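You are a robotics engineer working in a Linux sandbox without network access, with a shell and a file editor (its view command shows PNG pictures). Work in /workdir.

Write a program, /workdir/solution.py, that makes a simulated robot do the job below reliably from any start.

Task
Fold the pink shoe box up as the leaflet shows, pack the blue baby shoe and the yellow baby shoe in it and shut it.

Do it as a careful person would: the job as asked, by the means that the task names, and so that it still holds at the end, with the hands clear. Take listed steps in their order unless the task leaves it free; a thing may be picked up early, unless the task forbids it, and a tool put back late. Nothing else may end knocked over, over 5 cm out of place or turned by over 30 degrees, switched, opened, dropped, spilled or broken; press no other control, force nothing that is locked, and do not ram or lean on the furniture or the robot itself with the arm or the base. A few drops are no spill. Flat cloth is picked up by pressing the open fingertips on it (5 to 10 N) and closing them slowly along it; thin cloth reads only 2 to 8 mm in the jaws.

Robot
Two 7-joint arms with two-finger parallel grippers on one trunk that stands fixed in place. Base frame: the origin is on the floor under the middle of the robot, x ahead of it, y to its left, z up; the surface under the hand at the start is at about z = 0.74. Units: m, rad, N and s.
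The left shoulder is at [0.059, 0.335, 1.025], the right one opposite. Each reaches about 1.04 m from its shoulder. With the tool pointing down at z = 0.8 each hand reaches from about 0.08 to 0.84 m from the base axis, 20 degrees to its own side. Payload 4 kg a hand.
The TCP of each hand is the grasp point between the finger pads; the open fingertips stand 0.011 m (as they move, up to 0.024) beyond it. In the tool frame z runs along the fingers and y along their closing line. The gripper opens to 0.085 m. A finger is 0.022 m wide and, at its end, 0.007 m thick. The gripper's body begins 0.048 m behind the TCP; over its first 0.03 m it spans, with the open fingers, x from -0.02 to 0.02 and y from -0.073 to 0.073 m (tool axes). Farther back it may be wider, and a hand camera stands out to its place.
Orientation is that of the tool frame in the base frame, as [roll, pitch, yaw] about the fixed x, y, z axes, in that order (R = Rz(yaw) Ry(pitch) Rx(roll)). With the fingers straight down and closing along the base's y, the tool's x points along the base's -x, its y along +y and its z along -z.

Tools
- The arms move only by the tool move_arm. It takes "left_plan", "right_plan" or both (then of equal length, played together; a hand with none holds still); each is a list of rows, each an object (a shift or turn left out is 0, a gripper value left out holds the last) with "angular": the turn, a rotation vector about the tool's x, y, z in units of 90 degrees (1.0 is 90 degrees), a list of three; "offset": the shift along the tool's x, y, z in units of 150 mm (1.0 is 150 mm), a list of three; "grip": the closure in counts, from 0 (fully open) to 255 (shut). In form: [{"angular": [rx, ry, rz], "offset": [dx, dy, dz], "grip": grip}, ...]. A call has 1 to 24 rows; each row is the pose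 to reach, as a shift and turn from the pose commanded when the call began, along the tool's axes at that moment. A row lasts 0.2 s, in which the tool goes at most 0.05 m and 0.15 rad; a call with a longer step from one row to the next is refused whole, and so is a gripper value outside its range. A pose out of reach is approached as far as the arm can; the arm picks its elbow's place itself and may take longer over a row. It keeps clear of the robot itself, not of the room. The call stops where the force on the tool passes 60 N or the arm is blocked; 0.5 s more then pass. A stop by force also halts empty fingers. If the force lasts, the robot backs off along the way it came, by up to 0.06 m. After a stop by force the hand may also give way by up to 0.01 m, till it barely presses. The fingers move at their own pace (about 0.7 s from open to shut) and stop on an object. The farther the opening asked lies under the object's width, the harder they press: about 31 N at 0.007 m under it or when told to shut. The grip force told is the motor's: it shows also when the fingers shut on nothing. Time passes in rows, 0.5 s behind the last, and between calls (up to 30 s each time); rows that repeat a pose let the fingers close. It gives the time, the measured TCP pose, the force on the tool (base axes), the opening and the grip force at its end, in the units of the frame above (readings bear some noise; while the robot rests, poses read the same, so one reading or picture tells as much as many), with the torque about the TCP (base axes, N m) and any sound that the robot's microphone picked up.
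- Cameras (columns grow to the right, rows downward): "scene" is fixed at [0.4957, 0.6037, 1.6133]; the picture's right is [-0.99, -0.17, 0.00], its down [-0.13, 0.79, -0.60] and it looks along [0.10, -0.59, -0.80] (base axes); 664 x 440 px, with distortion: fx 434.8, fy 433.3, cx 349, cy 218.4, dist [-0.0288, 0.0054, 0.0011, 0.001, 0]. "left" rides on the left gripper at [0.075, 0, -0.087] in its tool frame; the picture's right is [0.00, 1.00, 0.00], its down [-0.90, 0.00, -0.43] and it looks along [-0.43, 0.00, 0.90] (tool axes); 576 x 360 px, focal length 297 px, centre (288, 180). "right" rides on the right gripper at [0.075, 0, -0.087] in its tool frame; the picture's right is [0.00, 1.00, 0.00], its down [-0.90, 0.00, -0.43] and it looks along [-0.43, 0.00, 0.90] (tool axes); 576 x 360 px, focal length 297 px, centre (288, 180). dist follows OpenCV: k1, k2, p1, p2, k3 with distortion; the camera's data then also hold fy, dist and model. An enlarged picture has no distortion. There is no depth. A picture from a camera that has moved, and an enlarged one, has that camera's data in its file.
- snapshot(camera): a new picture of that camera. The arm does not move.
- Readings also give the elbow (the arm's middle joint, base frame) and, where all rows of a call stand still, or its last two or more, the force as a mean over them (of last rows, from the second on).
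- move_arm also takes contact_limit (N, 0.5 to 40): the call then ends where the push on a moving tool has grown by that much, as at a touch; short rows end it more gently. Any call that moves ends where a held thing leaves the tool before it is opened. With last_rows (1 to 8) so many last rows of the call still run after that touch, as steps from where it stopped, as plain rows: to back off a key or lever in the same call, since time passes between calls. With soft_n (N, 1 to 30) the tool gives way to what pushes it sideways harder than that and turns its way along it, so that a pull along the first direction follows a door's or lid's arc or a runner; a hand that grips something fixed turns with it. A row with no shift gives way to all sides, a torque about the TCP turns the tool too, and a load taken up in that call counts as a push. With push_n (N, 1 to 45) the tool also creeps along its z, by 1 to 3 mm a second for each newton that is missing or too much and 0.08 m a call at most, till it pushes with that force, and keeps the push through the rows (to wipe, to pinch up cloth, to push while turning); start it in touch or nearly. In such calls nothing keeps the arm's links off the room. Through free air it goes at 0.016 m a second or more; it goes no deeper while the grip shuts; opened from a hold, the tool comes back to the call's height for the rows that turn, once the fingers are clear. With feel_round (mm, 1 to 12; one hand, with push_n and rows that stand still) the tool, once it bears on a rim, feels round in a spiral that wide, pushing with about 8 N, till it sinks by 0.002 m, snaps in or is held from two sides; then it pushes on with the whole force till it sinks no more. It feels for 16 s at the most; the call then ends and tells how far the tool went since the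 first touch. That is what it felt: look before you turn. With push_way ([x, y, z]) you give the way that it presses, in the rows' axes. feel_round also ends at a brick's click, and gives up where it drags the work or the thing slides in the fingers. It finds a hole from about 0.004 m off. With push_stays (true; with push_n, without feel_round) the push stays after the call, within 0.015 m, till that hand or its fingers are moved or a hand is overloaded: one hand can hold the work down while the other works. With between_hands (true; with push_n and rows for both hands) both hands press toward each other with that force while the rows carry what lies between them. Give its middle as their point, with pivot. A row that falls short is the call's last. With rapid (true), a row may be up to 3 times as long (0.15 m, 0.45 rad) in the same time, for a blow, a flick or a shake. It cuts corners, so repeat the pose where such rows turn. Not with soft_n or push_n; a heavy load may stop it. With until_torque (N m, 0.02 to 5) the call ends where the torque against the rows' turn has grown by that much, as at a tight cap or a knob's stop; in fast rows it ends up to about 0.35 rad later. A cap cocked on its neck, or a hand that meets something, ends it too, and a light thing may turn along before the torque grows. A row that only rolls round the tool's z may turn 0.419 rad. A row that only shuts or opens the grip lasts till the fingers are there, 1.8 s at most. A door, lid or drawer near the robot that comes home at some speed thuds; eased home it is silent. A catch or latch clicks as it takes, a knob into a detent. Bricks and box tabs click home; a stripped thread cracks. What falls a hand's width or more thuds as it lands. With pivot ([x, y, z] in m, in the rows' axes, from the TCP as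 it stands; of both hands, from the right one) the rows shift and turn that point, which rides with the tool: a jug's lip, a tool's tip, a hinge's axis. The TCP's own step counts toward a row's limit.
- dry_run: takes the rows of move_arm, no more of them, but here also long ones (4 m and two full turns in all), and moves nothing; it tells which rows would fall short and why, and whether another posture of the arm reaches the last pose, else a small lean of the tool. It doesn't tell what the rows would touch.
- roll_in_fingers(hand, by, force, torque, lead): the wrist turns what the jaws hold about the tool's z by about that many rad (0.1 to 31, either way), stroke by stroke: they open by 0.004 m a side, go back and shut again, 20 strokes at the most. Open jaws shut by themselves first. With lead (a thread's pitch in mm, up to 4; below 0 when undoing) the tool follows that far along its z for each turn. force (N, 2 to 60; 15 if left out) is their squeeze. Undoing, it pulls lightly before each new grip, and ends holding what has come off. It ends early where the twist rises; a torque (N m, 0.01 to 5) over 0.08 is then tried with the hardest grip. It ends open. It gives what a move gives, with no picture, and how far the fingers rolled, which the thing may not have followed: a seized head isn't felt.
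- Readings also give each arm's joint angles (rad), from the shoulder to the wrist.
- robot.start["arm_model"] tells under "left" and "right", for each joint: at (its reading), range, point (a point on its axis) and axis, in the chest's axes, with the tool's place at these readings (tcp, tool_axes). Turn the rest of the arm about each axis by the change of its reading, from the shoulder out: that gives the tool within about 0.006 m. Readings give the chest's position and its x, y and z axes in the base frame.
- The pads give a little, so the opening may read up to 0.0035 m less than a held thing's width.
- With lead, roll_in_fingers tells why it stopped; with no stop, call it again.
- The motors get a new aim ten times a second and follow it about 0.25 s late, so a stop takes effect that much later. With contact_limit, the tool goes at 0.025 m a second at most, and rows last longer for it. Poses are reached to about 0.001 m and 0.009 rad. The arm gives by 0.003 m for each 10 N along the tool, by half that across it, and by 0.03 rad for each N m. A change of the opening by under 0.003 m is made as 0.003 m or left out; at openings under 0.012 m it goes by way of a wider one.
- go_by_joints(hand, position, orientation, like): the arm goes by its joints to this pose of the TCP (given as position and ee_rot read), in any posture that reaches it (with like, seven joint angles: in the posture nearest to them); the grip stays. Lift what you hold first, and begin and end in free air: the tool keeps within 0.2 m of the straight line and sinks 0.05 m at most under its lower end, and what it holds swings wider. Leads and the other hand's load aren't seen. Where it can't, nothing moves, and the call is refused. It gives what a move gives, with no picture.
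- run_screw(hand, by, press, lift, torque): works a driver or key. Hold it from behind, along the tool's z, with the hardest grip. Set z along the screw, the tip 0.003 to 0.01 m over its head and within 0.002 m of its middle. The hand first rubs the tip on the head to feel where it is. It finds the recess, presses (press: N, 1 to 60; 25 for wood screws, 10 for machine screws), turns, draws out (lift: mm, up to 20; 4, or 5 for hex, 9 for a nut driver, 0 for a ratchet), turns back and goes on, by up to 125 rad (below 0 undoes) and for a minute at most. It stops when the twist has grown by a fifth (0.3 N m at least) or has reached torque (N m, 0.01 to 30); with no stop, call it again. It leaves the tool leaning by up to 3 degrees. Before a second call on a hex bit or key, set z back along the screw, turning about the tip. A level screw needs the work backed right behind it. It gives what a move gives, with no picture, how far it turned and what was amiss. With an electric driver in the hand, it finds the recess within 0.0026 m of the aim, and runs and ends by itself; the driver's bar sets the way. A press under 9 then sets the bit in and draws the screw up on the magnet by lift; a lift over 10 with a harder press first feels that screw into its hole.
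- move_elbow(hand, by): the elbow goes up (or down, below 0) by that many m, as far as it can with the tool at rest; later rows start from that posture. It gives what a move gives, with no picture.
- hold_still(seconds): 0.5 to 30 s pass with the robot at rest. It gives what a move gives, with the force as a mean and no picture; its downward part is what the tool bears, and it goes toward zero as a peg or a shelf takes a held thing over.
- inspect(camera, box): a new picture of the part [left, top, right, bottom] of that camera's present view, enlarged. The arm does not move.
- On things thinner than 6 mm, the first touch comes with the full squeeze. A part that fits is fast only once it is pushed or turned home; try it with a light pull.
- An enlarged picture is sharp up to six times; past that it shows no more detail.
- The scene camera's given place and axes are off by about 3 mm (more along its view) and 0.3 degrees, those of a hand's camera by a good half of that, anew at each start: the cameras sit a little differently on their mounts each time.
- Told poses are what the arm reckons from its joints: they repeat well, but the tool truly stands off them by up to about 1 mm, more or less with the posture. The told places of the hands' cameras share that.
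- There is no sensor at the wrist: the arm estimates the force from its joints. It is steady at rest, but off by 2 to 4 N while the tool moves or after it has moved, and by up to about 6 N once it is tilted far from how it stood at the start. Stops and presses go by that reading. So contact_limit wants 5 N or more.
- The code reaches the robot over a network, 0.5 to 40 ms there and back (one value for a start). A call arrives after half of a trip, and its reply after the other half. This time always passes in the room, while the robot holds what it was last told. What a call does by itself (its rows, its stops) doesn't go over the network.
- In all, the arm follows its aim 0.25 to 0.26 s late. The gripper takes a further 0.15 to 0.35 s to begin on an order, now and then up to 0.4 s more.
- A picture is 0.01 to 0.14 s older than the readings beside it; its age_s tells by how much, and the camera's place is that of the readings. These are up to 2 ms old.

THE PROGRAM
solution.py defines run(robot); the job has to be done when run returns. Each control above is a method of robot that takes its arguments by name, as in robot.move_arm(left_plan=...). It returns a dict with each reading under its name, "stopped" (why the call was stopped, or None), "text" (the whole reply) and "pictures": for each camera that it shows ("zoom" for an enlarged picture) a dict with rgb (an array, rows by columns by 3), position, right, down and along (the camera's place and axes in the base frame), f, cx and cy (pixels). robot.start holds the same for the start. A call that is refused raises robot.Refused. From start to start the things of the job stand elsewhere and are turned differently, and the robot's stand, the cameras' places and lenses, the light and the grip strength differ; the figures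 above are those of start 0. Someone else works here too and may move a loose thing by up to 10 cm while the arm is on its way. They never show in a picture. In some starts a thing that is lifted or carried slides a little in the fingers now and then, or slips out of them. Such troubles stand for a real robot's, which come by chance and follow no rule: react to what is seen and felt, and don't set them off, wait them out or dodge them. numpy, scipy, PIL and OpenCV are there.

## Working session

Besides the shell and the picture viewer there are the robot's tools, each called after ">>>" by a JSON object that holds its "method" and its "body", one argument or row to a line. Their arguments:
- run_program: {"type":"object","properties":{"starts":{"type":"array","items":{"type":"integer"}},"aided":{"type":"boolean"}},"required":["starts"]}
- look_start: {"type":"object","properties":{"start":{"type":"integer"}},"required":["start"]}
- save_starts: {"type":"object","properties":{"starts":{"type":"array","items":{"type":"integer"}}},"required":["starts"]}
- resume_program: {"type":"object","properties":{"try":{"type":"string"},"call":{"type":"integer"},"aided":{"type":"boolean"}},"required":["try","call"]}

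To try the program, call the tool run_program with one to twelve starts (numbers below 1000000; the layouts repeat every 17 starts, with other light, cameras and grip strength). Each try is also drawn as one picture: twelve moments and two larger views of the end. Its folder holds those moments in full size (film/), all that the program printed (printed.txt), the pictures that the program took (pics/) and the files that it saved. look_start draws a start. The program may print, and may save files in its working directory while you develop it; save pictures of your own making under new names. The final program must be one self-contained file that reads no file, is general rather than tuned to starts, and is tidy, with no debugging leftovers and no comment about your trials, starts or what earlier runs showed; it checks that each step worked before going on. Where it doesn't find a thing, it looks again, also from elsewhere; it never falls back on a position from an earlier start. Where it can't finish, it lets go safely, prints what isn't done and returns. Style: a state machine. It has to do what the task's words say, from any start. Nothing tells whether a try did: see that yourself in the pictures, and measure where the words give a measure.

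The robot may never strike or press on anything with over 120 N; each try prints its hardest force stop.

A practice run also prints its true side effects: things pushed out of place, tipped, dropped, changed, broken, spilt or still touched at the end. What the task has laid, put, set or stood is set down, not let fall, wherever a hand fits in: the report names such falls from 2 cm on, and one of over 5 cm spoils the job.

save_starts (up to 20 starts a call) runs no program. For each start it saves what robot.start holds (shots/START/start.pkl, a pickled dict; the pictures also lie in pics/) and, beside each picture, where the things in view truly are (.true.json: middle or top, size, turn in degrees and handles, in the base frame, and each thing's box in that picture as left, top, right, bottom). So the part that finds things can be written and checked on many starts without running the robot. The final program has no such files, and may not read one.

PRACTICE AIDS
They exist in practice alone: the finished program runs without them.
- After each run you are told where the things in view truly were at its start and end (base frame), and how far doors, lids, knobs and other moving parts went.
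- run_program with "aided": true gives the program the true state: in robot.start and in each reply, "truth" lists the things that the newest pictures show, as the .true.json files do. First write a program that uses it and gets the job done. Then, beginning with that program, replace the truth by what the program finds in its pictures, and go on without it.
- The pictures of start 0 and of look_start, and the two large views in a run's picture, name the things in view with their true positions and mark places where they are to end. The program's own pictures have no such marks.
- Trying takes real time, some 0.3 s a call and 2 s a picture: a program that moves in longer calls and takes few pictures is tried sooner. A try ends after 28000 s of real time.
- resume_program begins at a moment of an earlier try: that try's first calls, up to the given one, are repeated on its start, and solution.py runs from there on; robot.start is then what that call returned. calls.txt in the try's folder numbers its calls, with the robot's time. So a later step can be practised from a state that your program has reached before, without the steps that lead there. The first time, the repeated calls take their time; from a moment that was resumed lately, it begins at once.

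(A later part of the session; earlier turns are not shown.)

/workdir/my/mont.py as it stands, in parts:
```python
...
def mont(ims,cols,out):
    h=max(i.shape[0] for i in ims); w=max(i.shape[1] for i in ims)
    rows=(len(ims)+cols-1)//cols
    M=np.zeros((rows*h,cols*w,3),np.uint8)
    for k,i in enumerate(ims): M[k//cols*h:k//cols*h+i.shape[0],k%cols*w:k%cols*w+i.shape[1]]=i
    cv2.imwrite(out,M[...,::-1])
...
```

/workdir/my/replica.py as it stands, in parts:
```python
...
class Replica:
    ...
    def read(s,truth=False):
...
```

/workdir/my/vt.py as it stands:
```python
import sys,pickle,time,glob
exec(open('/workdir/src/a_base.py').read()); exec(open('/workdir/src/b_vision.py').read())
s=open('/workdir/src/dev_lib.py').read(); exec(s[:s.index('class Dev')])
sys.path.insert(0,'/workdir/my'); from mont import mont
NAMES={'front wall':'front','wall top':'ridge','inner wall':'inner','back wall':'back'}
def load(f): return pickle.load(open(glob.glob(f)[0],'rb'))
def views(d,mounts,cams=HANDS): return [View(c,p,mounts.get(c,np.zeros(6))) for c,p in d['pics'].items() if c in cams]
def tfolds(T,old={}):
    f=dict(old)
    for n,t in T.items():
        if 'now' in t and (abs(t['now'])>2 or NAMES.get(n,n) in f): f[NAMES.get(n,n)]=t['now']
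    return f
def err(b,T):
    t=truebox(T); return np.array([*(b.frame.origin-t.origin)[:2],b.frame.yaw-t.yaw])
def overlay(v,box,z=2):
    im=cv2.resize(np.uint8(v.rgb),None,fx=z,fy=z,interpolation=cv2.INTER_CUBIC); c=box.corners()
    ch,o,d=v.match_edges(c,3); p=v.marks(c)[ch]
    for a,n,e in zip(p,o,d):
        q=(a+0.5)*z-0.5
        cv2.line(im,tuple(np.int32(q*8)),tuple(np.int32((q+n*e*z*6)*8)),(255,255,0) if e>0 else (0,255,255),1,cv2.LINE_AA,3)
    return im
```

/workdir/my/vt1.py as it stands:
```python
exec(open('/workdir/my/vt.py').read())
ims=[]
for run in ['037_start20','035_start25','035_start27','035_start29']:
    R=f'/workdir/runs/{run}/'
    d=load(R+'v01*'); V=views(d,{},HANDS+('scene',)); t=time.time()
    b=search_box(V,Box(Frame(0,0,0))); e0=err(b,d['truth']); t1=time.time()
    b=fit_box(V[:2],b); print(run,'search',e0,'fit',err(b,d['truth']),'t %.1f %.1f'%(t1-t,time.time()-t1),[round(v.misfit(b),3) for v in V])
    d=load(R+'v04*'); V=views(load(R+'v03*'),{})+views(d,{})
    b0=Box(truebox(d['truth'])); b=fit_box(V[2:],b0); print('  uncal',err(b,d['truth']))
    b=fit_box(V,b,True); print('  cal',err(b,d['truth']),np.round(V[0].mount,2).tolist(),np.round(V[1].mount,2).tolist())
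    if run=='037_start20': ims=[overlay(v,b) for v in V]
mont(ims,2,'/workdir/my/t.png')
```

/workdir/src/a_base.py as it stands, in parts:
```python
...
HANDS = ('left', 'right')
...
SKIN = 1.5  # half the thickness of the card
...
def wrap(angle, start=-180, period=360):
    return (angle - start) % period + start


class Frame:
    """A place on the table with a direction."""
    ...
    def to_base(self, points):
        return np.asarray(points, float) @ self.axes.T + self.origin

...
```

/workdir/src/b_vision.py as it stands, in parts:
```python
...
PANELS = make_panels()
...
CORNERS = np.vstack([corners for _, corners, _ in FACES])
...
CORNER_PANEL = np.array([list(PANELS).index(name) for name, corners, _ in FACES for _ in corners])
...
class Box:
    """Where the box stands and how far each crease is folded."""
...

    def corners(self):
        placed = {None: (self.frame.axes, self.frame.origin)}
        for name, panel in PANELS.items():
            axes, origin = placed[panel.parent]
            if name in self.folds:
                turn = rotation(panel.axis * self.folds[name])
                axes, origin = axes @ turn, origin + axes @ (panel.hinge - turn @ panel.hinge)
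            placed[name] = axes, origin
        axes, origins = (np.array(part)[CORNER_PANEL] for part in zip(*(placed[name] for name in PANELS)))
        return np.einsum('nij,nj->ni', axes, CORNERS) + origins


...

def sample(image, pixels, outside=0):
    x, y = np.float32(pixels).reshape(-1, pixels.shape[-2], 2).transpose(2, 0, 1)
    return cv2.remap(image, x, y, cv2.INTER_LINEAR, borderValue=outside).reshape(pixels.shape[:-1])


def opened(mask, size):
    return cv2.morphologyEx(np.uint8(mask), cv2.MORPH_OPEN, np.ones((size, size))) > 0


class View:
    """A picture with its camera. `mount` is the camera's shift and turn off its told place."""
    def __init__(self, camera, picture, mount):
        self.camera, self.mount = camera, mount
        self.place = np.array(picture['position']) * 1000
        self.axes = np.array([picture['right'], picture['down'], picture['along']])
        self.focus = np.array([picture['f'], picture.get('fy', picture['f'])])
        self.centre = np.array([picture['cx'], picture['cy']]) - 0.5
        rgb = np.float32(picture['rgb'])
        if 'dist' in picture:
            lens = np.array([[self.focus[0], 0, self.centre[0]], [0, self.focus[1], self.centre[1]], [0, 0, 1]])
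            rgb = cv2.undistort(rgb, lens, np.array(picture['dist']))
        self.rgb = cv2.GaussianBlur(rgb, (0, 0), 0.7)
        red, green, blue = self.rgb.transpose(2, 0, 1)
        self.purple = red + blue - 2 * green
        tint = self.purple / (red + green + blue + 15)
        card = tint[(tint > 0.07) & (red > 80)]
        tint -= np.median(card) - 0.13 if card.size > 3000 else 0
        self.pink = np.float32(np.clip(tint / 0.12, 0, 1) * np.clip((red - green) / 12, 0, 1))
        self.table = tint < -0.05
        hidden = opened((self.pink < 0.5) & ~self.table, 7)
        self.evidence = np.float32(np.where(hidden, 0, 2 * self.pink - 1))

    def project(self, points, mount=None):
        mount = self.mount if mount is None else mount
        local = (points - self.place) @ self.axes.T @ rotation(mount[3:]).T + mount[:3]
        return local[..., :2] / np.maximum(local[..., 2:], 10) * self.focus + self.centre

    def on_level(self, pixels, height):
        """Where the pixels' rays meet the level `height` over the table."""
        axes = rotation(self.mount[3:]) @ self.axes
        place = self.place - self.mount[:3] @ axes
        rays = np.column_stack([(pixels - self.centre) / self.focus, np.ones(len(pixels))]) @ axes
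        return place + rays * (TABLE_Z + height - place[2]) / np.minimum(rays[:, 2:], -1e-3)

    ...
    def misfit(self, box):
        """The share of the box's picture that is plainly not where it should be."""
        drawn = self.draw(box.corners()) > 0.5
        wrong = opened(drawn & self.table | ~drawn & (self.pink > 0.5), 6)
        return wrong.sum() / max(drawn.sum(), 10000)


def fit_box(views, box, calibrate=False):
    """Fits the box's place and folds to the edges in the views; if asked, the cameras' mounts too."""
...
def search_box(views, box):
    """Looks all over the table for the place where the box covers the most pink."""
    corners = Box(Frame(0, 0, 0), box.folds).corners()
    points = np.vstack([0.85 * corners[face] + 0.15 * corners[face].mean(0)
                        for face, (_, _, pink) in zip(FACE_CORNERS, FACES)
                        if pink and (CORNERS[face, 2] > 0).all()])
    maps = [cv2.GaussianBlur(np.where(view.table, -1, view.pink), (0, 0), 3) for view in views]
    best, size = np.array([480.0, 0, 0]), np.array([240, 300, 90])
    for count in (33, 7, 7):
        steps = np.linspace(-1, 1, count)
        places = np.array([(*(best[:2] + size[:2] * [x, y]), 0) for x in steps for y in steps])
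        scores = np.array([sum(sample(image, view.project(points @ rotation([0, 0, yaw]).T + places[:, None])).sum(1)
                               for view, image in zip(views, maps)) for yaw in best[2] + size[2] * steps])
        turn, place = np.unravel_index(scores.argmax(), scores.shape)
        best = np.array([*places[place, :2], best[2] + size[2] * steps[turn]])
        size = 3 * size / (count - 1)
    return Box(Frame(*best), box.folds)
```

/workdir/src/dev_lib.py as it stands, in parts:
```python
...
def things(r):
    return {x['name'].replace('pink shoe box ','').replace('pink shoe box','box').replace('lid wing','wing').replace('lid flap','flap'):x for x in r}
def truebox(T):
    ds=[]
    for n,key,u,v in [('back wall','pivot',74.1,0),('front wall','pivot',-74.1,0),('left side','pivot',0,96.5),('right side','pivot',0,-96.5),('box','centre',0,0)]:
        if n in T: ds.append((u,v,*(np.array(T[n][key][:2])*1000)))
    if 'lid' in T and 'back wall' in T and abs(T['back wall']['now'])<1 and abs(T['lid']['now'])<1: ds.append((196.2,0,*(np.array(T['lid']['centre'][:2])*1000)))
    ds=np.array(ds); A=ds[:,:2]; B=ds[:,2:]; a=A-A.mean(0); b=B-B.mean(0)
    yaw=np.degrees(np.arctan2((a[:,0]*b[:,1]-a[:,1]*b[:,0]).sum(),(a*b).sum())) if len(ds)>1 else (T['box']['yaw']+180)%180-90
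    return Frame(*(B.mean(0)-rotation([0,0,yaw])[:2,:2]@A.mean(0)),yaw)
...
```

View /workdir/my/t.png

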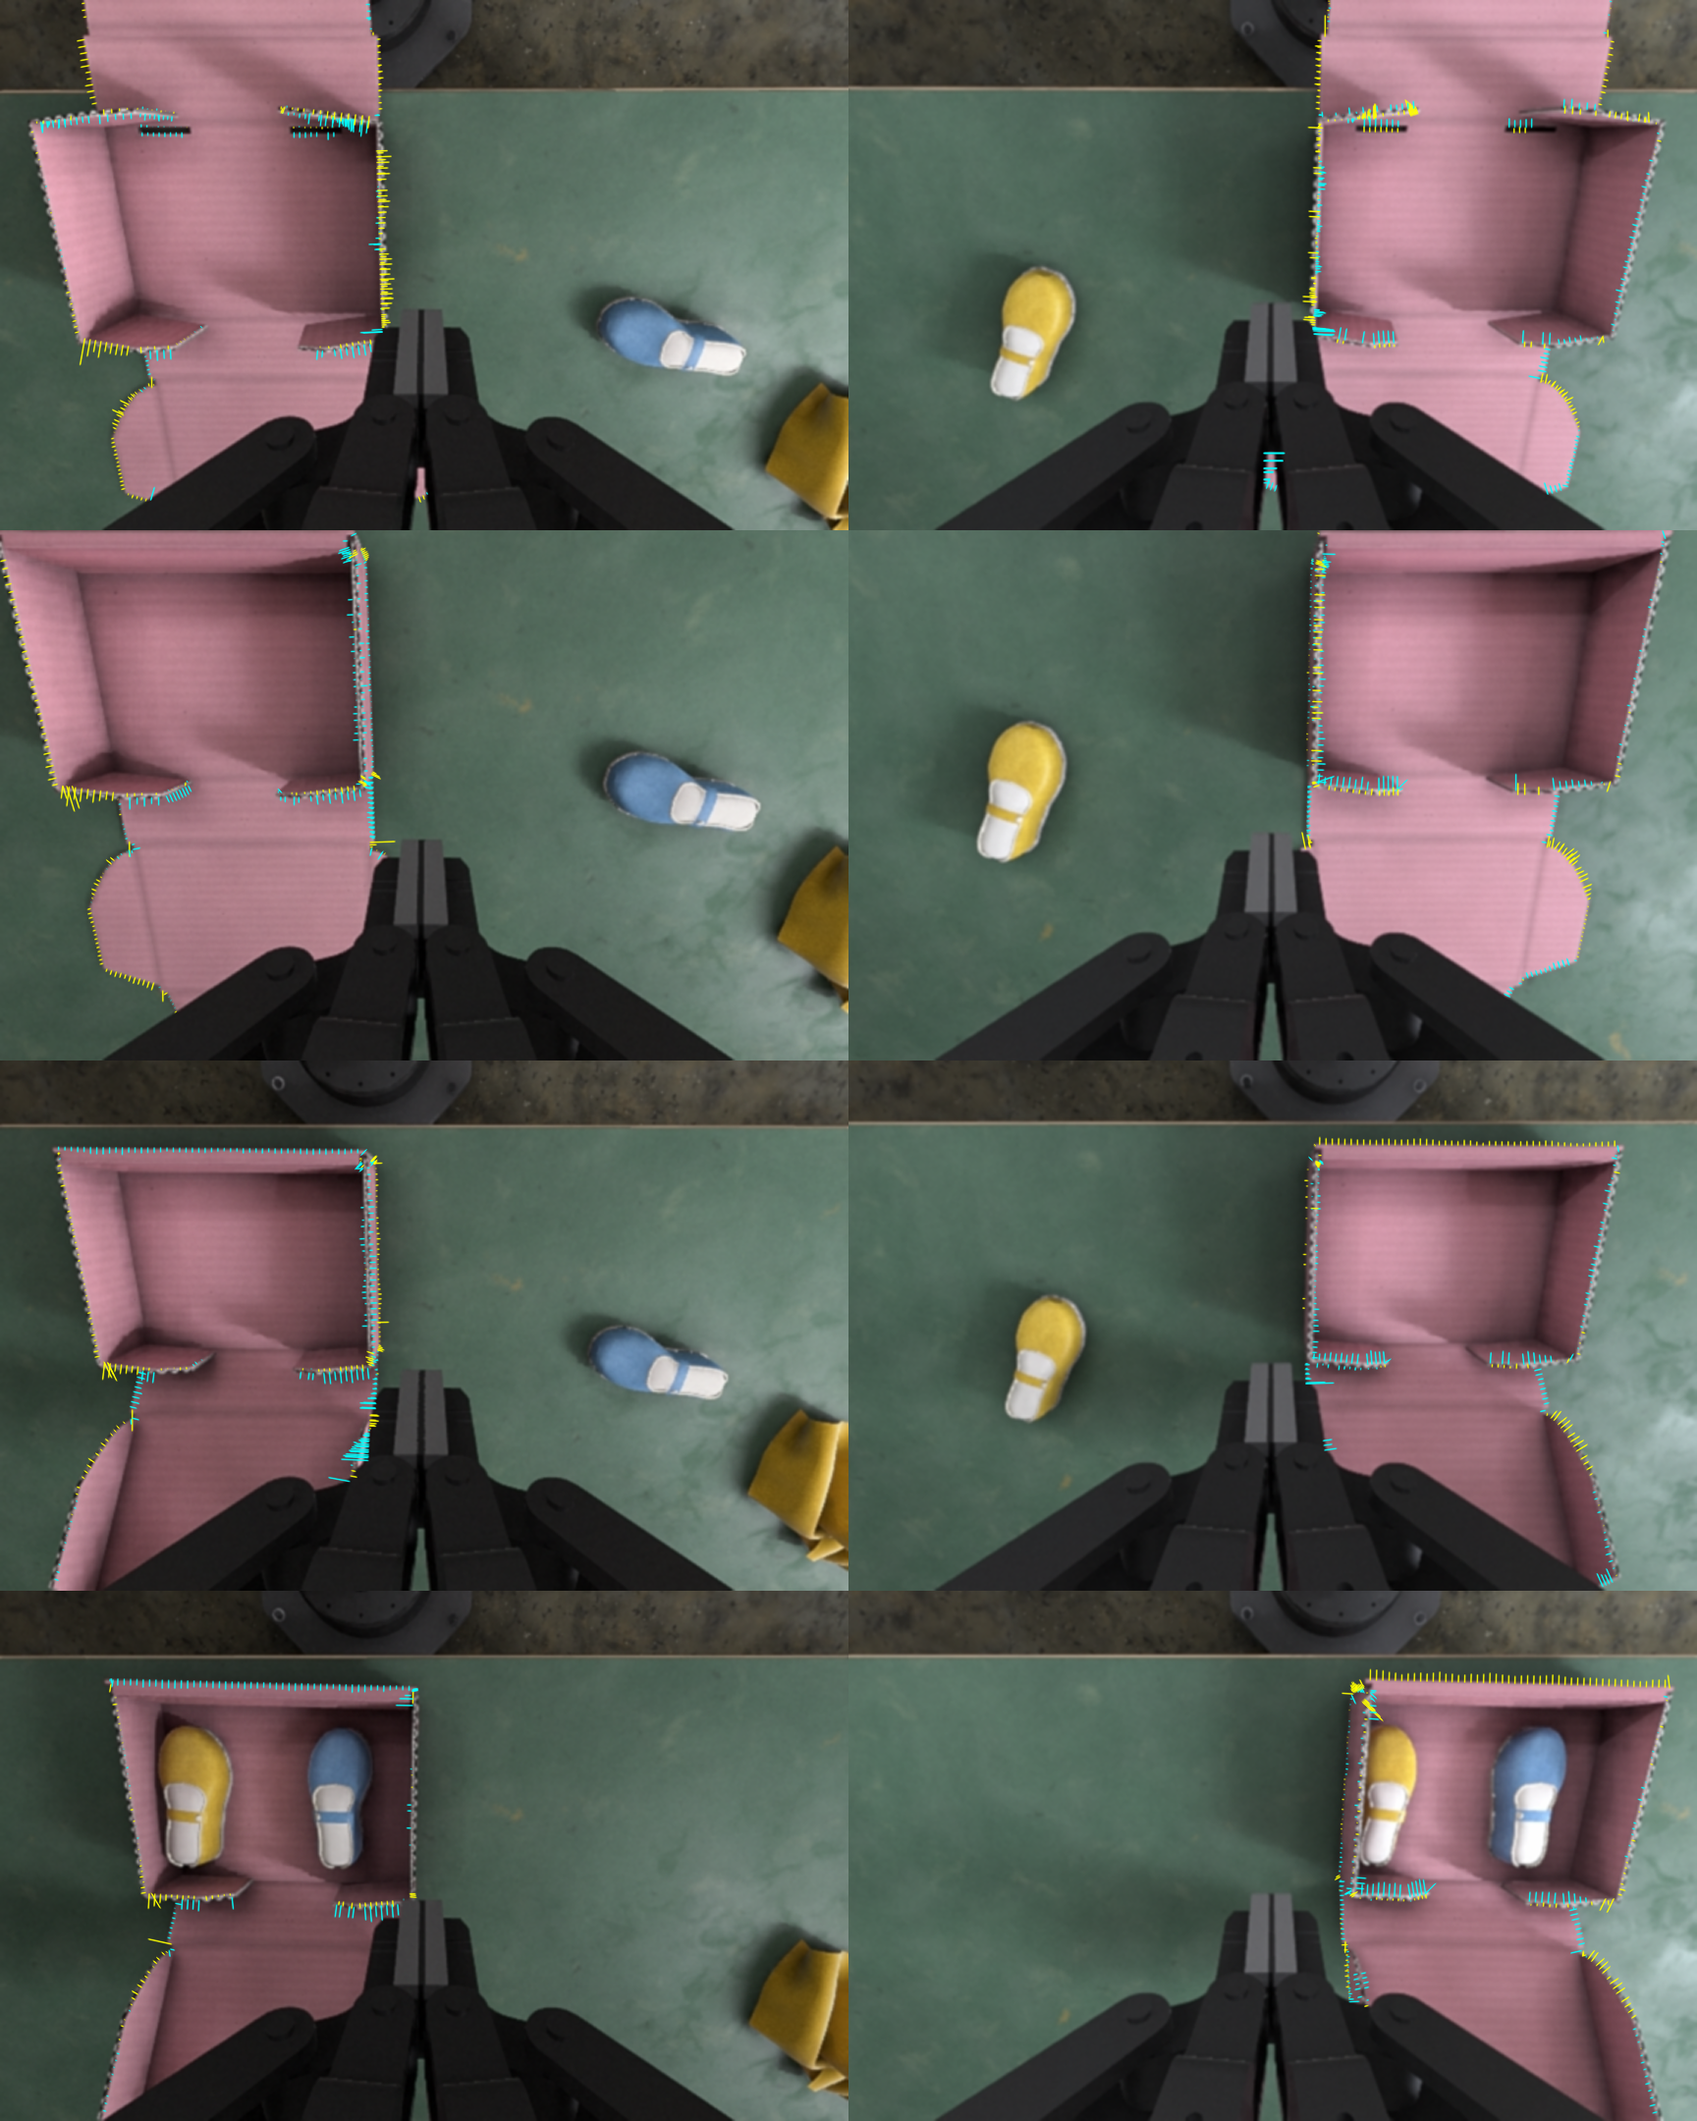

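```bash
cd /workdir/src
python3 - <<'E'
s=open('b_vision.py').read()
s=s.replace("self.table = tint < -0.05","self.table = (tint < -0.05) & (green > red)")
s+='''

class Shoe(Frame):
    """A shoe's place; its length lies along u."""

    def spine(self):
        return self.to_base([[u, 0, 0] for u in (-30, 0, 30)])


def find_shoe(view, colour, height=17):
    """Finds a patch of a shoe's size, partly in this colour and partly white."""
    red, green, blue = view.rgb.transpose(2, 0, 1)
    total = red + green + blue + 30
    if colour == 'blue':
        dyed = (blue - red > 0.13 * total) & (blue - green > 0.055 * total)
    else:
        dyed = (green - blue > 0.13 * total) & (red > green)
    dyed = opened(dyed, 2)
    count, labels, stats, centres = cv2.connectedComponentsWithStats(np.uint8(dyed))
    found = []
    for index in 1 + np.flatnonzero(stats[1:, cv2.CC_STAT_AREA] > 80):
        patch = labels == index
        white = (view.rgb.min(2) > 0.72 * np.median(view.rgb[patch].max(1))) & (view.pink < 0.5) & (green - red < 12)
        joined = cv2.morphologyEx(np.uint8(dyed | white), cv2.MORPH_CLOSE, np.ones((3, 3)))
        _, parts = cv2.connectedComponents(np.uint8(opened(joined, 5)))
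        whole = (parts == np.bincount(parts[patch]).argmax()) & (parts > 0)
        if not whole.any() or whole[[0, -1]].any() or whole[:, [0, -1]].any():
            continue
        points = np.float32(view.on_level(np.argwhere(whole)[:, ::-1], height)[:, :2])
        axes = np.linalg.eigh(np.cov(points.T))[1]
        low, high = (points @ axes).min(0), (points @ axes).max(0)
        width, length = high - low
        if 28 < width < 85 and 75 < length < 145 and 0.04 < white[whole].mean() < 0.85:
            shoe = Shoe(*(axes @ (low + high) / 2), np.degrees(np.arctan2(axes[1, 1], axes[0, 1])))
            found.append((np.hypot(width - 48, length - 105), shoe))
    return min(found, key=lambda entry: entry[0], default=None)
'''
open('b_vision.py','w').write(s)
E
cat > ../my/vt4.py <<'E'
exec(open('/workdir/my/vt.py').read())
import json,collections
st=collections.defaultdict(list); miss=[]
def check(tag,cam,pic,T,vis):
    v=View(cam,pic,np.zeros(6))
    for col in ('blue','yellow'):
        t=T.get(col+' baby shoe'); r=find_shoe(v,col)
        if t is None:
            if r: print(tag,cam,col,'no truth',r[1].origin,round(r[0]))
            continue
        c=np.array(t['centre'])*1000; p=v.project(c); inside=30<p[0]<v.pink.shape[1]-30 and 30<p[1]<v.pink.shape[0]-30
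        if r:
            e=(r[1].origin-c)[:2]; ey=wrap(r[1].yaw-t['yaw'],-90,180); st[(vis,cam=='scene')].append([*e,ey,r[0]])
            if np.hypot(*e)>(14 if cam=='scene' else 7) or abs(ey)>10: print(tag,cam,col,'err',e,round(ey),round(r[0])); miss.append((v,p))
        elif inside:
            x,y=np.int32(p); 
            if v.rgb[y-2:y+3,x-2:x+3].max()>120: print(tag,cam,col,'missed'); miss.append((v,p))
for s in range(17):
    d=pickle.load(open(f'/workdir/shots/{s}/start.pkl','rb')); T={}
    for f in glob.glob(f'/workdir/shots/{s}/**/*.true.json',recursive=True):
        j=json.load(open(f)); T.update(things(j if isinstance(j,list) else j['things']))
    for cam,p in d['pictures'].items(): check(s,cam,p,T,'start')
for f in sorted(glob.glob('/workdir/runs/03[578]*/v*.pkl')):
    if 'hover' in f or 'held' in f or 'calib' in f: continue
    d=load(f)
    for cam,p in d['pics'].items(): check(f[14:-4],cam,p,d['truth'],'shoe' if 'shoe' in f else 'run')
for k,x in st.items(): x=np.array(x); print(k,len(x),'rms',np.sqrt((x**2).mean(0)),'max',np.abs(x).max(0))
ims=[cv2.getRectSubPix(np.uint8(v.rgb),(160,160),tuple(map(float,p))) for v,p in miss[:40]]
if ims: mont(ims,8,'/workdir/my/t.png')
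E
python3 ../my/vt4.py
```

```text
0 scene yellow missed
1 scene yellow missed
1 left blue missed
2 scene blue err [-4.  26.3] 4 24
3 scene yellow missed
3 left blue missed
5 scene blue err [ 2.2 15.3] 8 18
5 scene yellow err [-12.2  33.4] -22 20
5 left blue missed
6 scene yellow err [-9.6 31.1] -6 14
6 left blue missed
7 scene blue err [  6.2 -11.3] 11 18
7 left blue missed
8 scene blue err [ -0.5 -17.9] 8 14
9 left blue missed
10 scene blue missed
10 scene yellow err [ 2.3 20. ] 5 23
10 left blue missed
11 scene blue err [-7.5 13.3] -3 19
11 scene yellow err [2.3 6. ] 11 21
12 left blue missed
13 scene yellow err [-8.9 17. ] 24 24
14 scene blue err [ -2.6 -29. ] 21 20
14 left blue missed
15 scene blue err [-0.8  3.1] 16 32
035_start20/v01_wide left blue missed
035_start20/v01_wide scene yellow err [-0.  12.2] -18 33
035_start25/v01_wide left blue missed
035_start25/v01_wide scene blue missed
035_start25/v01_wide scene yellow missed
035_start25/v04_flat left blue missed
035_start25/v06_side left blue missed
035_start25/v08_side left blue missed
035_start27/v01_wide left blue missed
035_start27/v01_wide scene blue missed
035_start27/v01_wide scene yellow missed
035_start27/v04_flat left blue missed
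035_start27/v06_side left blue missed
035_start27/v08_side left blue missed
035_start29/v01_wide left blue missed
035_start29/v01_wide scene blue missed
035_start29/v04_flat right yellow err [-1.7  7.2] 3 5
035_start29/v06_side left blue missed
035_start29/v06_side right yellow err [-1.8  7.4] 3 5
035_start29/v08_side right yellow err [-1.7  7.4] 3 5
037_start20/v01_wide left blue missed
037_start20/v01_wide scene yellow err [-0.  12.3] -17 33
037_start20/v18_wing left blue missed
037_start20/v20_flap left blue missed
038_start20/v01_raised scene yellow err [10.5  7.3] -39 26
038_start20/v04_packedall scene yellow err [12.4  8.4] -38 22
038_start20/v08_packedall scene blue missed
038_start20/v08_packedall scene yellow err [12.3  8.8] -38 21
038_start20/v11_packedall scene blue missed
038_start20/v14_packed right yellow err [-2.6  7.2] 5 14
038_start20/v15_packedall right yellow err [-2.6  7.2] 5 14
038_start20/v15_packedall scene blue missed
038_start20/v15_packedall scene yellow err [-0.2  9.5] -11 17
038_start20/v17_shut left blue missed
038_start20/v17_shut left yellow missed
038_start20/v17_shut right blue missed
038_start20/v17_shut right yellow missed
038_start20/v18_shutall left blue missed
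038_start20/v18_shutall left yellow missed
038_start20/v18_shutall right blue missed
038_start20/v18_shutall right yellow missed
038_start20/v18_shutall scene blue missed
038_start20/v18_shutall scene yellow missed
('start', True) 30 rms [ 5.1 13.9  9.3 17.6] max [12.2 33.4 24.  34.1]
('start', False) 18 rms [2.2 2.  2.8 4.9] max [ 3.9  4.1  6.4 14. ]
('run', False) 68 rms [2.8 3.2 3.7 8.8] max [ 6.   7.4  5.1 13.6]
('run', True) 12 rms [ 6.   9.6 21.  19.8] max [12.4 12.6 38.8 32.9]
('shoe', False) 6 rms [3.1 2.8 2.4 5.8] max [4.6 3.5 3.3 6.5]
```

View /workdir/my/t.png

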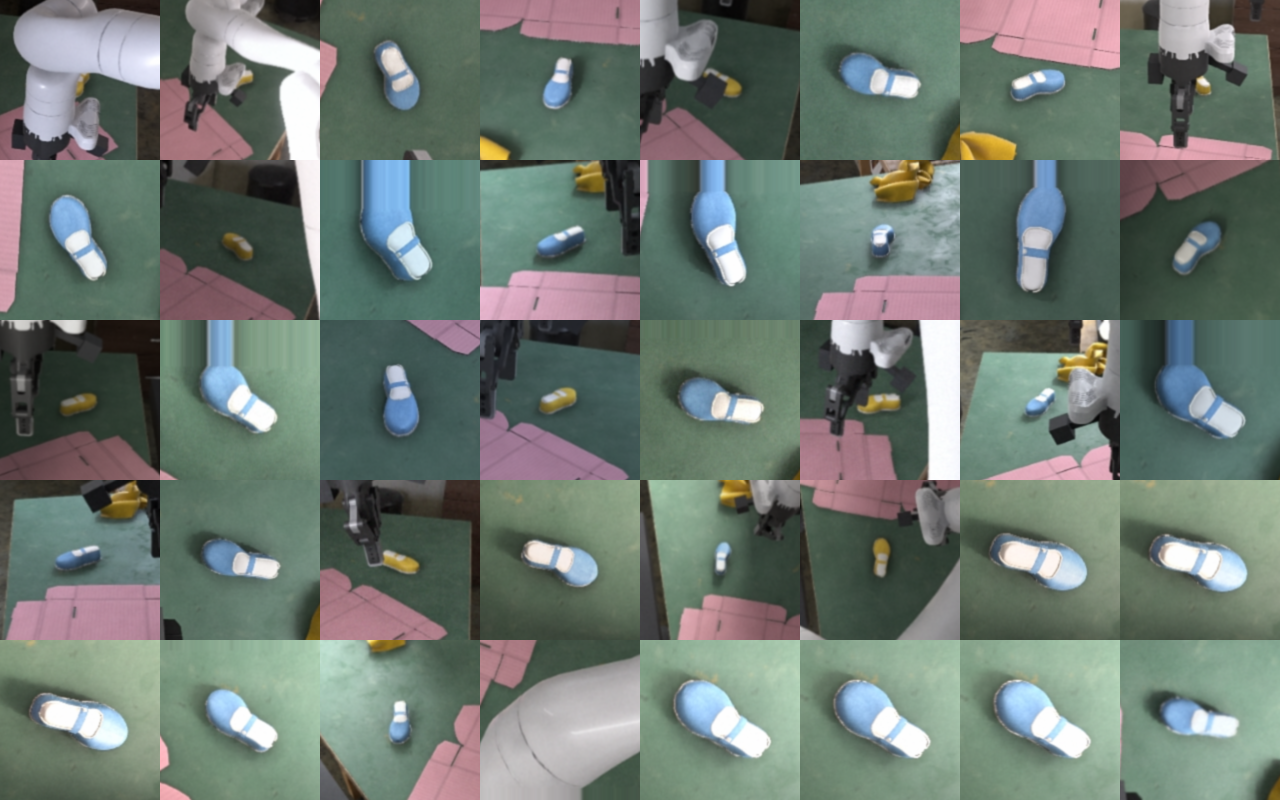

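```bash
cd /workdir/src; cat > ../my/vt5.py <<'E'
exec(open('/workdir/my/vt.py').read())
import json
np.set_printoptions(precision=2)
def row(tag,cam,pic,T):
    v=View(cam,pic,np.zeros(6))
    for col in ('blue','yellow'):
        t=T.get(col+' baby shoe')
        if t is None: continue
        F=Frame(*(np.array(t['centre'][:2])*1000),t['yaw'])
        def at(pts):
            p=v.project(F.to_base(pts)); 
            if (p<0).any() or (p[:,0]>575).any() or (p[:,1]>359).any(): return None
            return np.median([v.rgb[int(y),int(x)] for x,y in p],0)
        toe=at([(u,w,22) for u in (22,28,34,40) for w in (-8,0,8)]); ins=at([(u,w,28) for u in (-35,-30,-25,-3) for w in (-4,0,4)])
        if toe is None or ins is None: continue
        tab=np.median(v.rgb[v.table],0)
        f=lambda c:np.log(c[[0,2]]/c[1])
        print(tag,cam[0],col[0],'toe',toe.astype(int),'ins',ins.astype(int),'tab',tab.astype(int),'| rel toe',f(toe)-f(tab),'ins',f(ins)-f(tab),'tab',f(tab))
for s in range(17):
    d=pickle.load(open(f'/workdir/shots/{s}/start.pkl','rb')); T={}
    for f in glob.glob(f'/workdir/shots/{s}/**/*.true.json',recursive=True):
        j=json.load(open(f)); T.update(things(j if isinstance(j,list) else j['things']))
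    for cam in HANDS: row(s,cam,d['pictures'][cam],T)
for f in sorted(glob.glob('/workdir/runs/035*/v04*.pkl')+glob.glob('/workdir/runs/038*/v10*.pkl')):
    d=load(f)
    for cam in HANDS: row(f[23:25],cam,d['pics'][cam],d['truth'])
E
python3 ../my/vt5.py
```

```text
0 l b toe [151 188 226] ins [220 217 220] tab [75 95 85] | rel toe [0.02 0.29] ins [0.24 0.12] tab [-0.23 -0.11]
0 r y toe [197 163  68] ins [211 203 204] tab [68 84 71] | rel toe [ 0.39 -0.71] ins [0.24 0.16] tab [-0.2  -0.16]
1 l b toe [110 144 177] ins [231 223 216] tab [ 81 100  84] | rel toe [-0.07  0.38] ins [0.24 0.14] tab [-0.21 -0.17]
1 r y toe [200 156  62] ins [227 207 196] tab [77 90 73] | rel toe [ 0.4  -0.71] ins [0.24 0.15] tab [-0.15 -0.21]
2 r y toe [188 158  65] ins [187 184 182] tab [60 78 66] | rel toe [ 0.43 -0.73] ins [0.27 0.15] tab [-0.25 -0.16]
3 l b toe [111 155 197] ins [250 250 250] tab [ 88 113  98] | rel toe [-0.08  0.38] ins [0.25 0.14] tab [-0.25 -0.14]
3 r y toe [203 180  78] ins [205 211 213] tab [69 94 82] | rel toe [ 0.42 -0.7 ] ins [0.27 0.14] tab [-0.3  -0.14]
4 r y toe [195 167  76] ins [197 197 206] tab [65 84 77] | rel toe [ 0.41 -0.69] ins [0.26 0.14] tab [-0.26 -0.09]
5 l b toe [133 178 226] ins [238 242 243] tab [ 83 108  94] | rel toe [-0.03  0.38] ins [0.25 0.15] tab [-0.27 -0.14]
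5 r b toe [138 176 217] ins [249 241 236] tab [ 89 109  92] | rel toe [-0.03  0.39] ins [0.24 0.15] tab [-0.21 -0.17]
5 r y toe [234 195  79] ins [249 238 232] tab [ 89 109  92] | rel toe [ 0.39 -0.72] ins [0.25 0.15] tab [-0.21 -0.17]
6 r y toe [208 185  76] ins [236 243 248] tab [ 80 107  95] | rel toe [ 0.41 -0.76] ins [0.26 0.14] tab [-0.29 -0.12]
7 l b toe [130 180 235] ins [254 254 254] tab [61 78 69] | rel toe [-0.07  0.4 ] ins [0.25 0.13] tab [-0.26 -0.13]
7 r y toe [169 147  63] ins [175 177 179] tab [54 72 62] | rel toe [ 0.41 -0.71] ins [0.26 0.15] tab [-0.28 -0.14]
8 r y toe [205 180  81] ins [200 206 218] tab [63 86 79] | rel toe [ 0.43 -0.72] ins [0.27 0.13] tab [-0.3  -0.07]
9 l b toe [112 150 196] ins [202 200 204] tab [67 87 77] | rel toe [-0.04  0.39] ins [0.26 0.14] tab [-0.26 -0.12]
9 r y toe [222 186  81] ins [249 245 249] tab [ 84 106  94] | rel toe [ 0.41 -0.71] ins [0.25 0.14] tab [-0.23 -0.12]
10 l b toe [146 193 236] ins [254 254 254] tab [66 85 72] | rel toe [-0.03  0.37] ins [0.25 0.17] tab [-0.25 -0.17]
11 l b toe [102 137 187] ins [196 193 206] tab [65 83 78] | rel toe [-0.05  0.38] ins [0.26 0.13] tab [-0.25 -0.07]
11 r y toe [180 159  73] ins [189 194 208] tab [62 83 78] | rel toe [ 0.42 -0.71] ins [0.27 0.13] tab [-0.29 -0.06]
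12 l b toe [114 151 183] ins [249 243 231] tab [ 94 115  94] | rel toe [-0.07  0.39] ins [0.23 0.15] tab [-0.2 -0.2]
12 r y toe [158 134  51] ins [189 189 186] tab [62 82 69] | rel toe [ 0.44 -0.8 ] ins [0.27 0.15] tab [-0.27 -0.17]
13 l b toe [129 176 229] ins [236 242 248] tab [ 86 111 100] | rel toe [-0.05  0.37] ins [0.23 0.13] tab [-0.26 -0.1 ]
13 r y toe [210 180  75] ins [219 217 215] tab [73 95 82] | rel toe [ 0.42 -0.72] ins [0.27 0.13] tab [-0.26 -0.15]
14 l b toe [ 91 131 176] ins [208 220 229] tab [72 99 91] | rel toe [-0.06  0.38] ins [0.26 0.13] tab [-0.31 -0.09]
16 l b toe [ 93 129 166] ins [204 202 201] tab [64 83 71] | rel toe [-0.07  0.4 ] ins [0.26 0.15] tab [-0.25 -0.15]
16 r y toe [199 169  68] ins [218 218 219] tab [75 98 85] | rel toe [ 0.42 -0.77] ins [0.26 0.14] tab [-0.26 -0.13]
20 l b toe [110 146 184] ins [233 230 228] tab [ 91 113 100] | rel toe [-0.07  0.35] ins [0.23 0.12] tab [-0.22 -0.13]
20 r y toe [222 191  77] ins [231 230 230] tab [ 81 105  92] | rel toe [ 0.41 -0.77] ins [0.26 0.14] tab [-0.26 -0.14]
25 l b toe [210 226 239] ins [254 245 239] tab [ 88 102  84] | rel toe [0.07 0.25] ins [0.18 0.17] tab [-0.14 -0.19]
25 r y toe [129 108  38] ins [152 148 143] tab [45 58 48] | rel toe [ 0.43 -0.83] ins [0.27 0.16] tab [-0.25 -0.19]
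27 l b toe [175 220 253] ins [254 254 254] tab [116 140 118] | rel toe [-0.05  0.31] ins [0.18 0.17] tab [-0.18 -0.17]
27 r y toe [200 165  69] ins [200 191 183] tab [73 90 74] | rel toe [ 0.4  -0.67] ins [0.26 0.15] tab [-0.21 -0.2 ]
29 l b toe [146 189 235] ins [244 252 254] tab [125 151 133] | rel toe [-0.07  0.34] ins [0.16 0.13] tab [-0.19 -0.12]
29 r y toe [174 146  57] ins [221 220 219] tab [ 82 103  88] | rel toe [ 0.41 -0.77] ins [0.24 0.16] tab [-0.24 -0.16]
20 l b toe [ 88 112 143] ins [209 204 202] tab [ 89 110  97] | rel toe [-0.02  0.37] ins [0.24 0.12] tab [-0.22 -0.13]
20 l y toe [183 149  63] ins [216 209 208] tab [ 89 110  97] | rel toe [ 0.42 -0.72] ins [0.25 0.12] tab [-0.22 -0.13]
20 r b toe [110 147 190] ins [242 242 245] tab [ 78 101  88] | rel toe [-0.03  0.4 ] ins [0.26 0.15] tab [-0.26 -0.14]
20 r y toe [217 180  78] ins [236 234 232] tab [ 78 101  88] | rel toe [ 0.45 -0.69] ins [0.27 0.14] tab [-0.26 -0.14]
```

```bash
cd /workdir/src; python3 - <<'E'
s=open('b_vision.py').read()
old=s[s.index("        tint = self.purple"):s.index("        hidden = opened")]
new='''        warm, cool = np.log((red + 8) / (green + 8)), np.log((blue + 8) / (green + 8))
        greenish = (warm < -0.05) & (warm + cool < -0.15) & (green > 40)
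        if greenish.sum() > 3000:
            warm += TABLE_HUE[0] - np.median(warm[greenish])
            cool += TABLE_HUE[1] - np.median(cool[greenish])
        self.pink = np.float32(np.clip((warm + cool) / 0.36, 0, 1) * np.clip(warm / 0.2, 0, 1))
        self.table = (warm + cool < -0.14) & (warm < -0.08)
        self.dyed = {'blue': (cool - warm > 0.27) & (cool > 0.07), 'yellow': (cool < -0.45) & (warm > 0)}
'''
s=s.replace(old,new)
s=s.replace("def sample(image","TABLE_HUE = -0.23, -0.13  # log of red and of blue over green, in white light\n\n\ndef sample(image")
i=s.index("def find_shoe")
s=s[:i]+'''def find_shoe(view, colour, height=17):
    """The patch most like a shoe, partly in this colour and partly white, or None."""
    dyed = opened(view.dyed[colour], 3)
    _, patches, stats, _ = cv2.connectedComponentsWithStats(np.uint8(dyed))
    found = []
    for index in 1 + np.flatnonzero(stats[1:, cv2.CC_STAT_AREA] > 80):
        patch = patches == index
        bright = view.rgb.min(2) > 0.6 * np.median(view.rgb[patch].max(1))
        white = bright & ~view.table & (view.pink < 0.5) & ~dyed
        joined = cv2.morphologyEx(np.uint8(dyed | white), cv2.MORPH_CLOSE, np.ones((3, 3)))
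        _, parts = cv2.connectedComponents(np.uint8(opened(joined, 5)))
        whole = (parts == np.bincount(parts[patch]).argmax()) & (parts > 0)
        if not whole.any() or whole[[0, -1]].any() or whole[:, [0, -1]].any():
            continue
        points = view.on_level(np.argwhere(whole)[:, ::-1], height)[:, :2]
        axes = np.linalg.eigh(np.cov(points.T))[1]
        low, high = (points @ axes).min(0), (points @ axes).max(0)
        width, length = high - low
        if 28 < width < 85 and 75 < length < 145 and 0.06 < white[whole].mean() < 0.9:
            shoe = Shoe(*(axes @ (low + high) / 2), np.degrees(np.arctan2(axes[1, 1], axes[0, 1])))
            found.append((np.hypot(width - 48, length - 105), shoe))
    return min(found, key=lambda entry: entry[0], default=None)
'''
open('b_vision.py','w').write(s)
E
sed -i 's/if v.rgb\[y-2/if "shut" not in str(tag) and v.rgb[y-2/; s/14 if cam==.scene. else 7/35 if cam=="scene" else 8/; s/abs(ey)>10/abs(ey)>(40 if cam=="scene" else 10)/' ../my/vt4.py; python3 ../my/vt4.py; python3 ../my/vt3.py | cut -c1-150; python3 ../my/vt1.py | grep -v uncal
```

```text
0 scene yellow missed
1 scene yellow missed
3 scene yellow missed
5 scene yellow err [-11.2  33.7] -20 18
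6 left blue missed
7 left blue missed
9 left blue missed
10 left blue missed
14 left blue missed
035_start27/v01_wide scene yellow missed
('start', True) 31 rms [ 4.  11.4  8.  19.3] max [11.2 33.7 24.9 36.8]
('start', False) 22 rms [2.6 1.8 2.8 6.2] max [ 5.5  4.1  5.4 24.4]
('run', False) 82 rms [2.6 2.3 3.6 9.7] max [ 4.1  7.1  5.7 17. ]
('run', True) 19 rms [ 5.1  8.5 16.8 21. ] max [13.4 13.  37.7 42. ]
('shoe', False) 6 rms [3.1 2.  1.7 6.1] max [3.9 2.5 2.4 8.1]
v06* [-1.5  0.8 -0.1] {'left side': (84, 4272, 100)} [0.0, 0.0] t 0.1 
v08* [-1.7  1.  -0.1] {'right side': (84, 4743, 100)} [0.0, 0.0] t 0.2 
v10* [-1.5  0.8 -0.3] {'left front ear': (84, 565, 100), 'left back ear': (84, 414, 68)} [0.0, 0.001] t 0.3 
v12* [-1.2  0.6 -0.4] {'right front ear': (84, 629, 100), 'right back ear': (84, 403, 68)} [0.0, 0.0] t 0.2 
v14* [-1.2  1.2 -0.2] {'front': (88, 1516, 72), 'inner': (92, 6, 76)} [0.0, 0.0] t 0.3 ridge=85/82 inner=93/98
v16* [-1.6  1.2 -0.2] {'left wing': (96, 835, 80)} [0.0, 0.0] t 0.2 ridge=85/82 inner=93/98
v18* [-1.7  0.9 -0.3] {'right wing': (92, 990, 76)} [0.0, 0.0] t 0.2 ridge=85/82 inner=93/98
v20* [-1.2  1.1 -0.2] {'flap': (44, 137, 28)} [0.0, 0.0] t 0.2 ridge=85/82 inner=93/98 flap=50/0
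v22* [-1.5  1.  -0.2] {'back': (36, 5158, 20)} [0.0, 0.0] t 0.2 ridge=85/82 inner=93/98 back=36/0
v07* [-1.2  1.1 -0.1] {} [0.0, 0.0] t 0.1 ridge=85/82 inner=93/98
v10* [-1.2  0.8 -0.2] {} [0.0, 0.0] t 0.1 ridge=85/82 inner=93/98
   search [0.206, 0.214]
v14* [-1.6  1.3 -0.4] {} [0.0, 0.0] t 0.6 ridge=84/81 inner=92/98
v17* [-0.7  1.  -0.1] {'lid': (92, 332, 116)} [0.0, 0.001] t 0.2 LS=92/90 LBE=84/90 RBE=87/90 ridge=83/81 inner=91/98 RW=92/89 lid=93/95
037_start20 search [ 6.6 -6.   0.2] fit [-0.4 -2.3 -0. ] t 0.7 0.0 [np.float64(0.0), np.float64(0.0), np.float64(0.22)]
  cal [-1.1  0.5 -0.5] [-0.61, 1.21, -2.31, -0.02, -0.04, -0.28] [-0.81, -0.33, -0.47, 0.06, -0.08, -0.3]
035_start25 search [ 38.  -11.9  -1.6] fit [ 1.3 -0.4 -0.1] t 0.5 0.0 [np.float64(0.001), np.float64(0.002), np.float64(0.111)]
  cal [-0.8  1.2 -0.3] [-0.92, 0.41, -2.35, 0.08, -0.05, 0.1] [-0.67, 1.5, -0.56, -0.14, -0.09, -0.11]
035_start27 search [-40.2   7.4 -15.2] fit [-36.2   4.4 -16. ] t 0.5 0.0 [np.float64(0.169), np.float64(0.163), np.float64(0.194)]
  cal [-0.1  0.   0.3] [0.37, 1.63, -2.11, -0.09, 0.03, 0.21] [0.07, -1.63, -0.28, 0.07, 0.06, 0.03]
035_start29 search [ 6.9 -1.8 -0.5] fit [-1.   0.4 -0.1] t 0.5 0.0 [np.float64(0.0), np.float64(0.0), np.float64(0.132)]
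  cal [-0.5 -0.4  0.1] [0.25, -0.49, -0.44, -0.03, -0.1, 0.23] [0.56, -1.66, 0.17, 0.11, 0.13, 0.14]
```

```bash
cd /workdir/src; python3 - <<'E'
s=open('b_vision.py').read()
s=s.replace('''    def corners(self):
        placed''','''    def corners(self):
        return self.place(CORNERS, CORNER_PANEL)

    def place(self, points, panels):
        """Where points of the flat blank are now; `panels` numbers the panel of each."""
        placed''')
s=s.replace('''        axes, origins = (np.array(part)[CORNER_PANEL] for part in zip(*(placed[name] for name in PANELS)))
        return np.einsum('nij,nj->ni', axes, CORNERS) + origins''','''        axes, origins = (np.array(part)[panels] for part in zip(*(placed[name] for name in PANELS)))
        return np.einsum('nij,nj->ni', axes, points) + origins''')
old=s[s.index("    corners = Box(Frame(0, 0, 0), box.folds).corners()"):s.index("    maps = [")]
new='''    spots = np.array([(u, v, SKIN, number) for u in range(-180, 310, 20) for v in range(-140, 141, 20)
                      for number, panel in enumerate(PANELS.values())
                      if cv2.pointPolygonTest(panel.outline, (u, v), False) > 0])
    points = Box(Frame(0, 0, 0), box.folds).place(spots[:, :3], np.int32(spots[:, 3]))
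'''
s=s.replace(old,new)
open('b_vision.py','w').write(s)
E
cat > ../my/vt6.py <<'E'
exec(open('/workdir/my/vt.py').read())
import json
for s in range(17):
    d=pickle.load(open(f'/workdir/shots/{s}/start.pkl','rb')); T={}
    for f in glob.glob(f'/workdir/shots/{s}/**/*.true.json',recursive=True):
        j=json.load(open(f)); T.update(things(j if isinstance(j,list) else j['things']))
    V=views({'pics':d['pictures']},{},HANDS+('scene',)); t=time.time(); H=[v for v in V if v.camera!='scene']
    b=search_box(V,Box(Frame(0,0,0))); e0=err(b,T); b=fit_box(H,b); print(s,e0,err(b,T),[round(float(v.misfit(b)),3) for v in H],'%.1f'%(time.time()-t))
for f in sorted(glob.glob('/workdir/runs/03[57]*/v01*.pkl')):
    d=load(f); V=views(d,{},HANDS+('scene',))
    b=search_box(V,Box(Frame(0,0,0))); e0=err(b,d['truth']); e1=err(search_box(V[:2],b),d['truth']); b=fit_box(V[:2],b); print(f[14:26],e0,e1,err(b,d['truth']),[round(float(v.misfit(b)),3) for v in V[:2]])
E
python3 ../my/vt6.py;  python3 ../my/vt3.py | tail -3| cut -c1-150
```

```text
0 [2.5 2.4 0.7] [-1.2  0.1 -0.1] [0.024, 0.007] 2.7
1 [ 3.  -1.5  0.5] [-2.  -2.4  0.6] [0.021, 0.035] 2.7
2 [0.8 2.8 0.1] [-1.   0.8  0.2] [0.078, 0.08] 2.4
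3 [-0.9  3.4  0.2] [0.1 2.2 0.5] [0.019, 0.051] 2.4
4 [ 1.4  0.4 -0.4] [-0.3  0.8  0.1] [0.074, 0.091] 2.3
5 [0.7 2.5 0.2] [-0.7  0.2 -0.1] [0.034, 0.017] 2.3
6 [ 0.6  0.4 -0.3] [-0.4 -2.9  0.4] [0.06, 0.054] 2.4
7 [ 1.7 -1.4 -1.5] [ 2.2 -2.7 -0.4] [0.058, 0.054] 2.4
8 [ 8.   2.1 -0.2] [ 1.1  0.1 -0. ] [0.066, 0.077] 2.5
9 [ 3.2 -1.2 -0.4] [0.9 0.6 0.2] [0.044, 0.017] 2.6
10 [4.8 2.5 0.4] [ 0.2 -0.5  0.1] [0.052, 0.055] 2.5
11 [ 3.4 -2.8  0.4] [ 1.   0.7 -0.6] [0.018, 0.065] 2.5
12 [ 3.  -1.6  1.1] [-0.3  2.7 -0.1] [0.011, 0.043] 2.6
13 [-0.   1.7 -0.4] [-0.6  0.1 -0. ] [0.016, 0.0] 2.6
14 [ 6.3 -0.2 -0.5] [ 2.4  2.2 -0.3] [0.071, 0.063] 2.6
15 [ 1.7  8.1 -0.1] [-1.8  1.7 -0.1] [0.081, 0.016] 2.6
16 [ 0.8 -3.   0.1] [-2.  -3.   0.5] [0.036, 0.076] 2.5
035_start20/ [-0.9 -1.3  0.2] [-0.9 -1.3 -1.3] [-0.6 -2.1 -0.1] [0.0, 0.0]
035_start25/ [ 4.2  2.1 -0.2] [ 4.2 -2.5 -0.2] [ 1.3 -0.4 -0.1] [0.001, 0.002]
035_start27/ [ 1.1 -1.9  0.3] [4.8 2.7 0.3] [-0.1  0.7 -0.1] [0.03, 0.0]
035_start29/ [ 3.1 -1.8 -0.5] [-0.6 -1.8  0.9] [-1.   0.4 -0.1] [0.0, 0.0]
037_start20/ [-0.9 -1.3  0.2] [-0.9 -1.3 -1.3] [-0.4 -2.3 -0. ] [0.0, 0.0]
   search [0.206, 0.214]
v14* [-1.6  1.3 -0.4] {} [0.0, 0.0] t 1.7 ridge=84/81 inner=92/98
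v17* [-1.   1.  -0.1] {'lid': (92, 233, 116)} [0.0, 0.001] t 0.2 LS=92/90 LBE=84/90 RBE=87/90 ridge=83/81 inner=91/98 RW=92/89 lid=93/95
```

```bash
cd /workdir/src; python3 - <<'E'
s=open('b_vision.py').read()
old=s[s.index("        wrong = opened(drawn"):s.index("        return wrong.sum()")]
new='''        _, patches = cv2.connectedComponents(np.uint8(self.pink > 0.5))
        card = np.isin(patches, patches[drawn]) & (patches > 0)
        wrong = opened(drawn & self.table | ~drawn & card, 6)
'''
s=s.replace(old,new)
open('b_vision.py','w').write(s)
E
python3 - <<'E'
import re,glob,numpy as np
for f in sorted(glob.glob('/workdir/runs/03[57]*/log.txt')):
    out=[];last=None
    for l in open(f):
        m=re.match(r'(\d+) \S+ (\w) q \[(.*?)\] give \[(.*?)\]',l); q=np.array(m[3].split(),float); g=np.array(m[4].split(),float)
        if q[2]<736 and (m[2],round(q[2]))!=last: out.append(f'{m[2]}{q[2]+g[2]-740:.1f}({q[2]-740:.0f})'); last=(m[2],round(q[2]))
    print(f[14:26],*out)
E
cat > ../my/vt7.py <<'E'
exec(open('/workdir/my/vt.py').read())
TF={}
for f in sorted(glob.glob('/workdir/runs/037*/v*.pkl'))+sorted(glob.glob('/workdir/runs/038*/v*.pkl')):
    d=load(f); TF=tfolds(d['truth'],TF)
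    if 'hover' not in f: continue
    V=views(d,{}); b=Box(truebox(d['truth']),TF)
    def mis(dx,dy): return max(v.misfit(Box(Frame(*(b.frame.origin[:2]+[dx,dy]),b.frame.yaw),TF)) for v in V)
    print(f[-20:],np.array([mis(*s) for s in ((0,0),(3,0),(0,3),(8,0),(-8,0),(0,8),(0,-8),(20,0),(0,20))])*100)
E
python3 ../my/vt7.py
```

```text
035_start20/ r2.3(-9) l2.5(-9) r3.6(-5)
035_start25/ r2.4(-9) l2.5(-9) r3.9(-5)
035_start27/ r2.6(-9) l2.7(-9) r4.0(-5)
035_start29/ r2.5(-9) l2.7(-9) r3.8(-5)
037_start20/ r2.2(-9) l2.2(-9) r3.6(-5) l3.8(-5) l7.3(-11) r2.2(-9) l2.4(-9) l5.1(-7) l3.4(-9)
v02_hover_square.pkl [ 1.3  4.7  3.  14.3  8.6 12.7 11.9 34.2 35. ]
0/v05_hover_side.pkl [ 0.6  0.6  0.5  3.   2.9  6.  11.4 11.1 13.9]
0/v07_hover_side.pkl [ 0.2  3.5  2.7  6.6  0.8 13.5  5.7 13.1 42.2]
0/v09_hover_ears.pkl [ 0.1  1.6  1.2  6.7  0.5  5.9  5.2 14.3 17.1]
0/v11_hover_ears.pkl [ 1.1  3.9  2.4  8.1  4.3  5.5  4.9 18.2 16.3]
/v13_hover_front.pkl [ 0.6  4.4  2.5  8.2  5.6  6.5  6.3 18.4 18.7]
0/v15_hover_wing.pkl [ 0.6  1.6  0.5  5.1  5.4  9.5 16.5 13.4 23.6]
0/v17_hover_wing.pkl [ 0.   2.9  0.1  7.4  2.8 16.  11.4 17.2 59.9]
0/v19_hover_flap.pkl [ 0.   3.3  1.2  8.8  6.4  9.2  6.1 20.3 23.7]
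/v21_hover_raise.pkl [ 0.   0.6  1.   5.   7.2  5.7  4.7 15.8 16.3]
0/v16_hover_shut.pkl [ 0.   0.7  0.4 11.1 13.4  8.2  7.  24.5 21.9]
```

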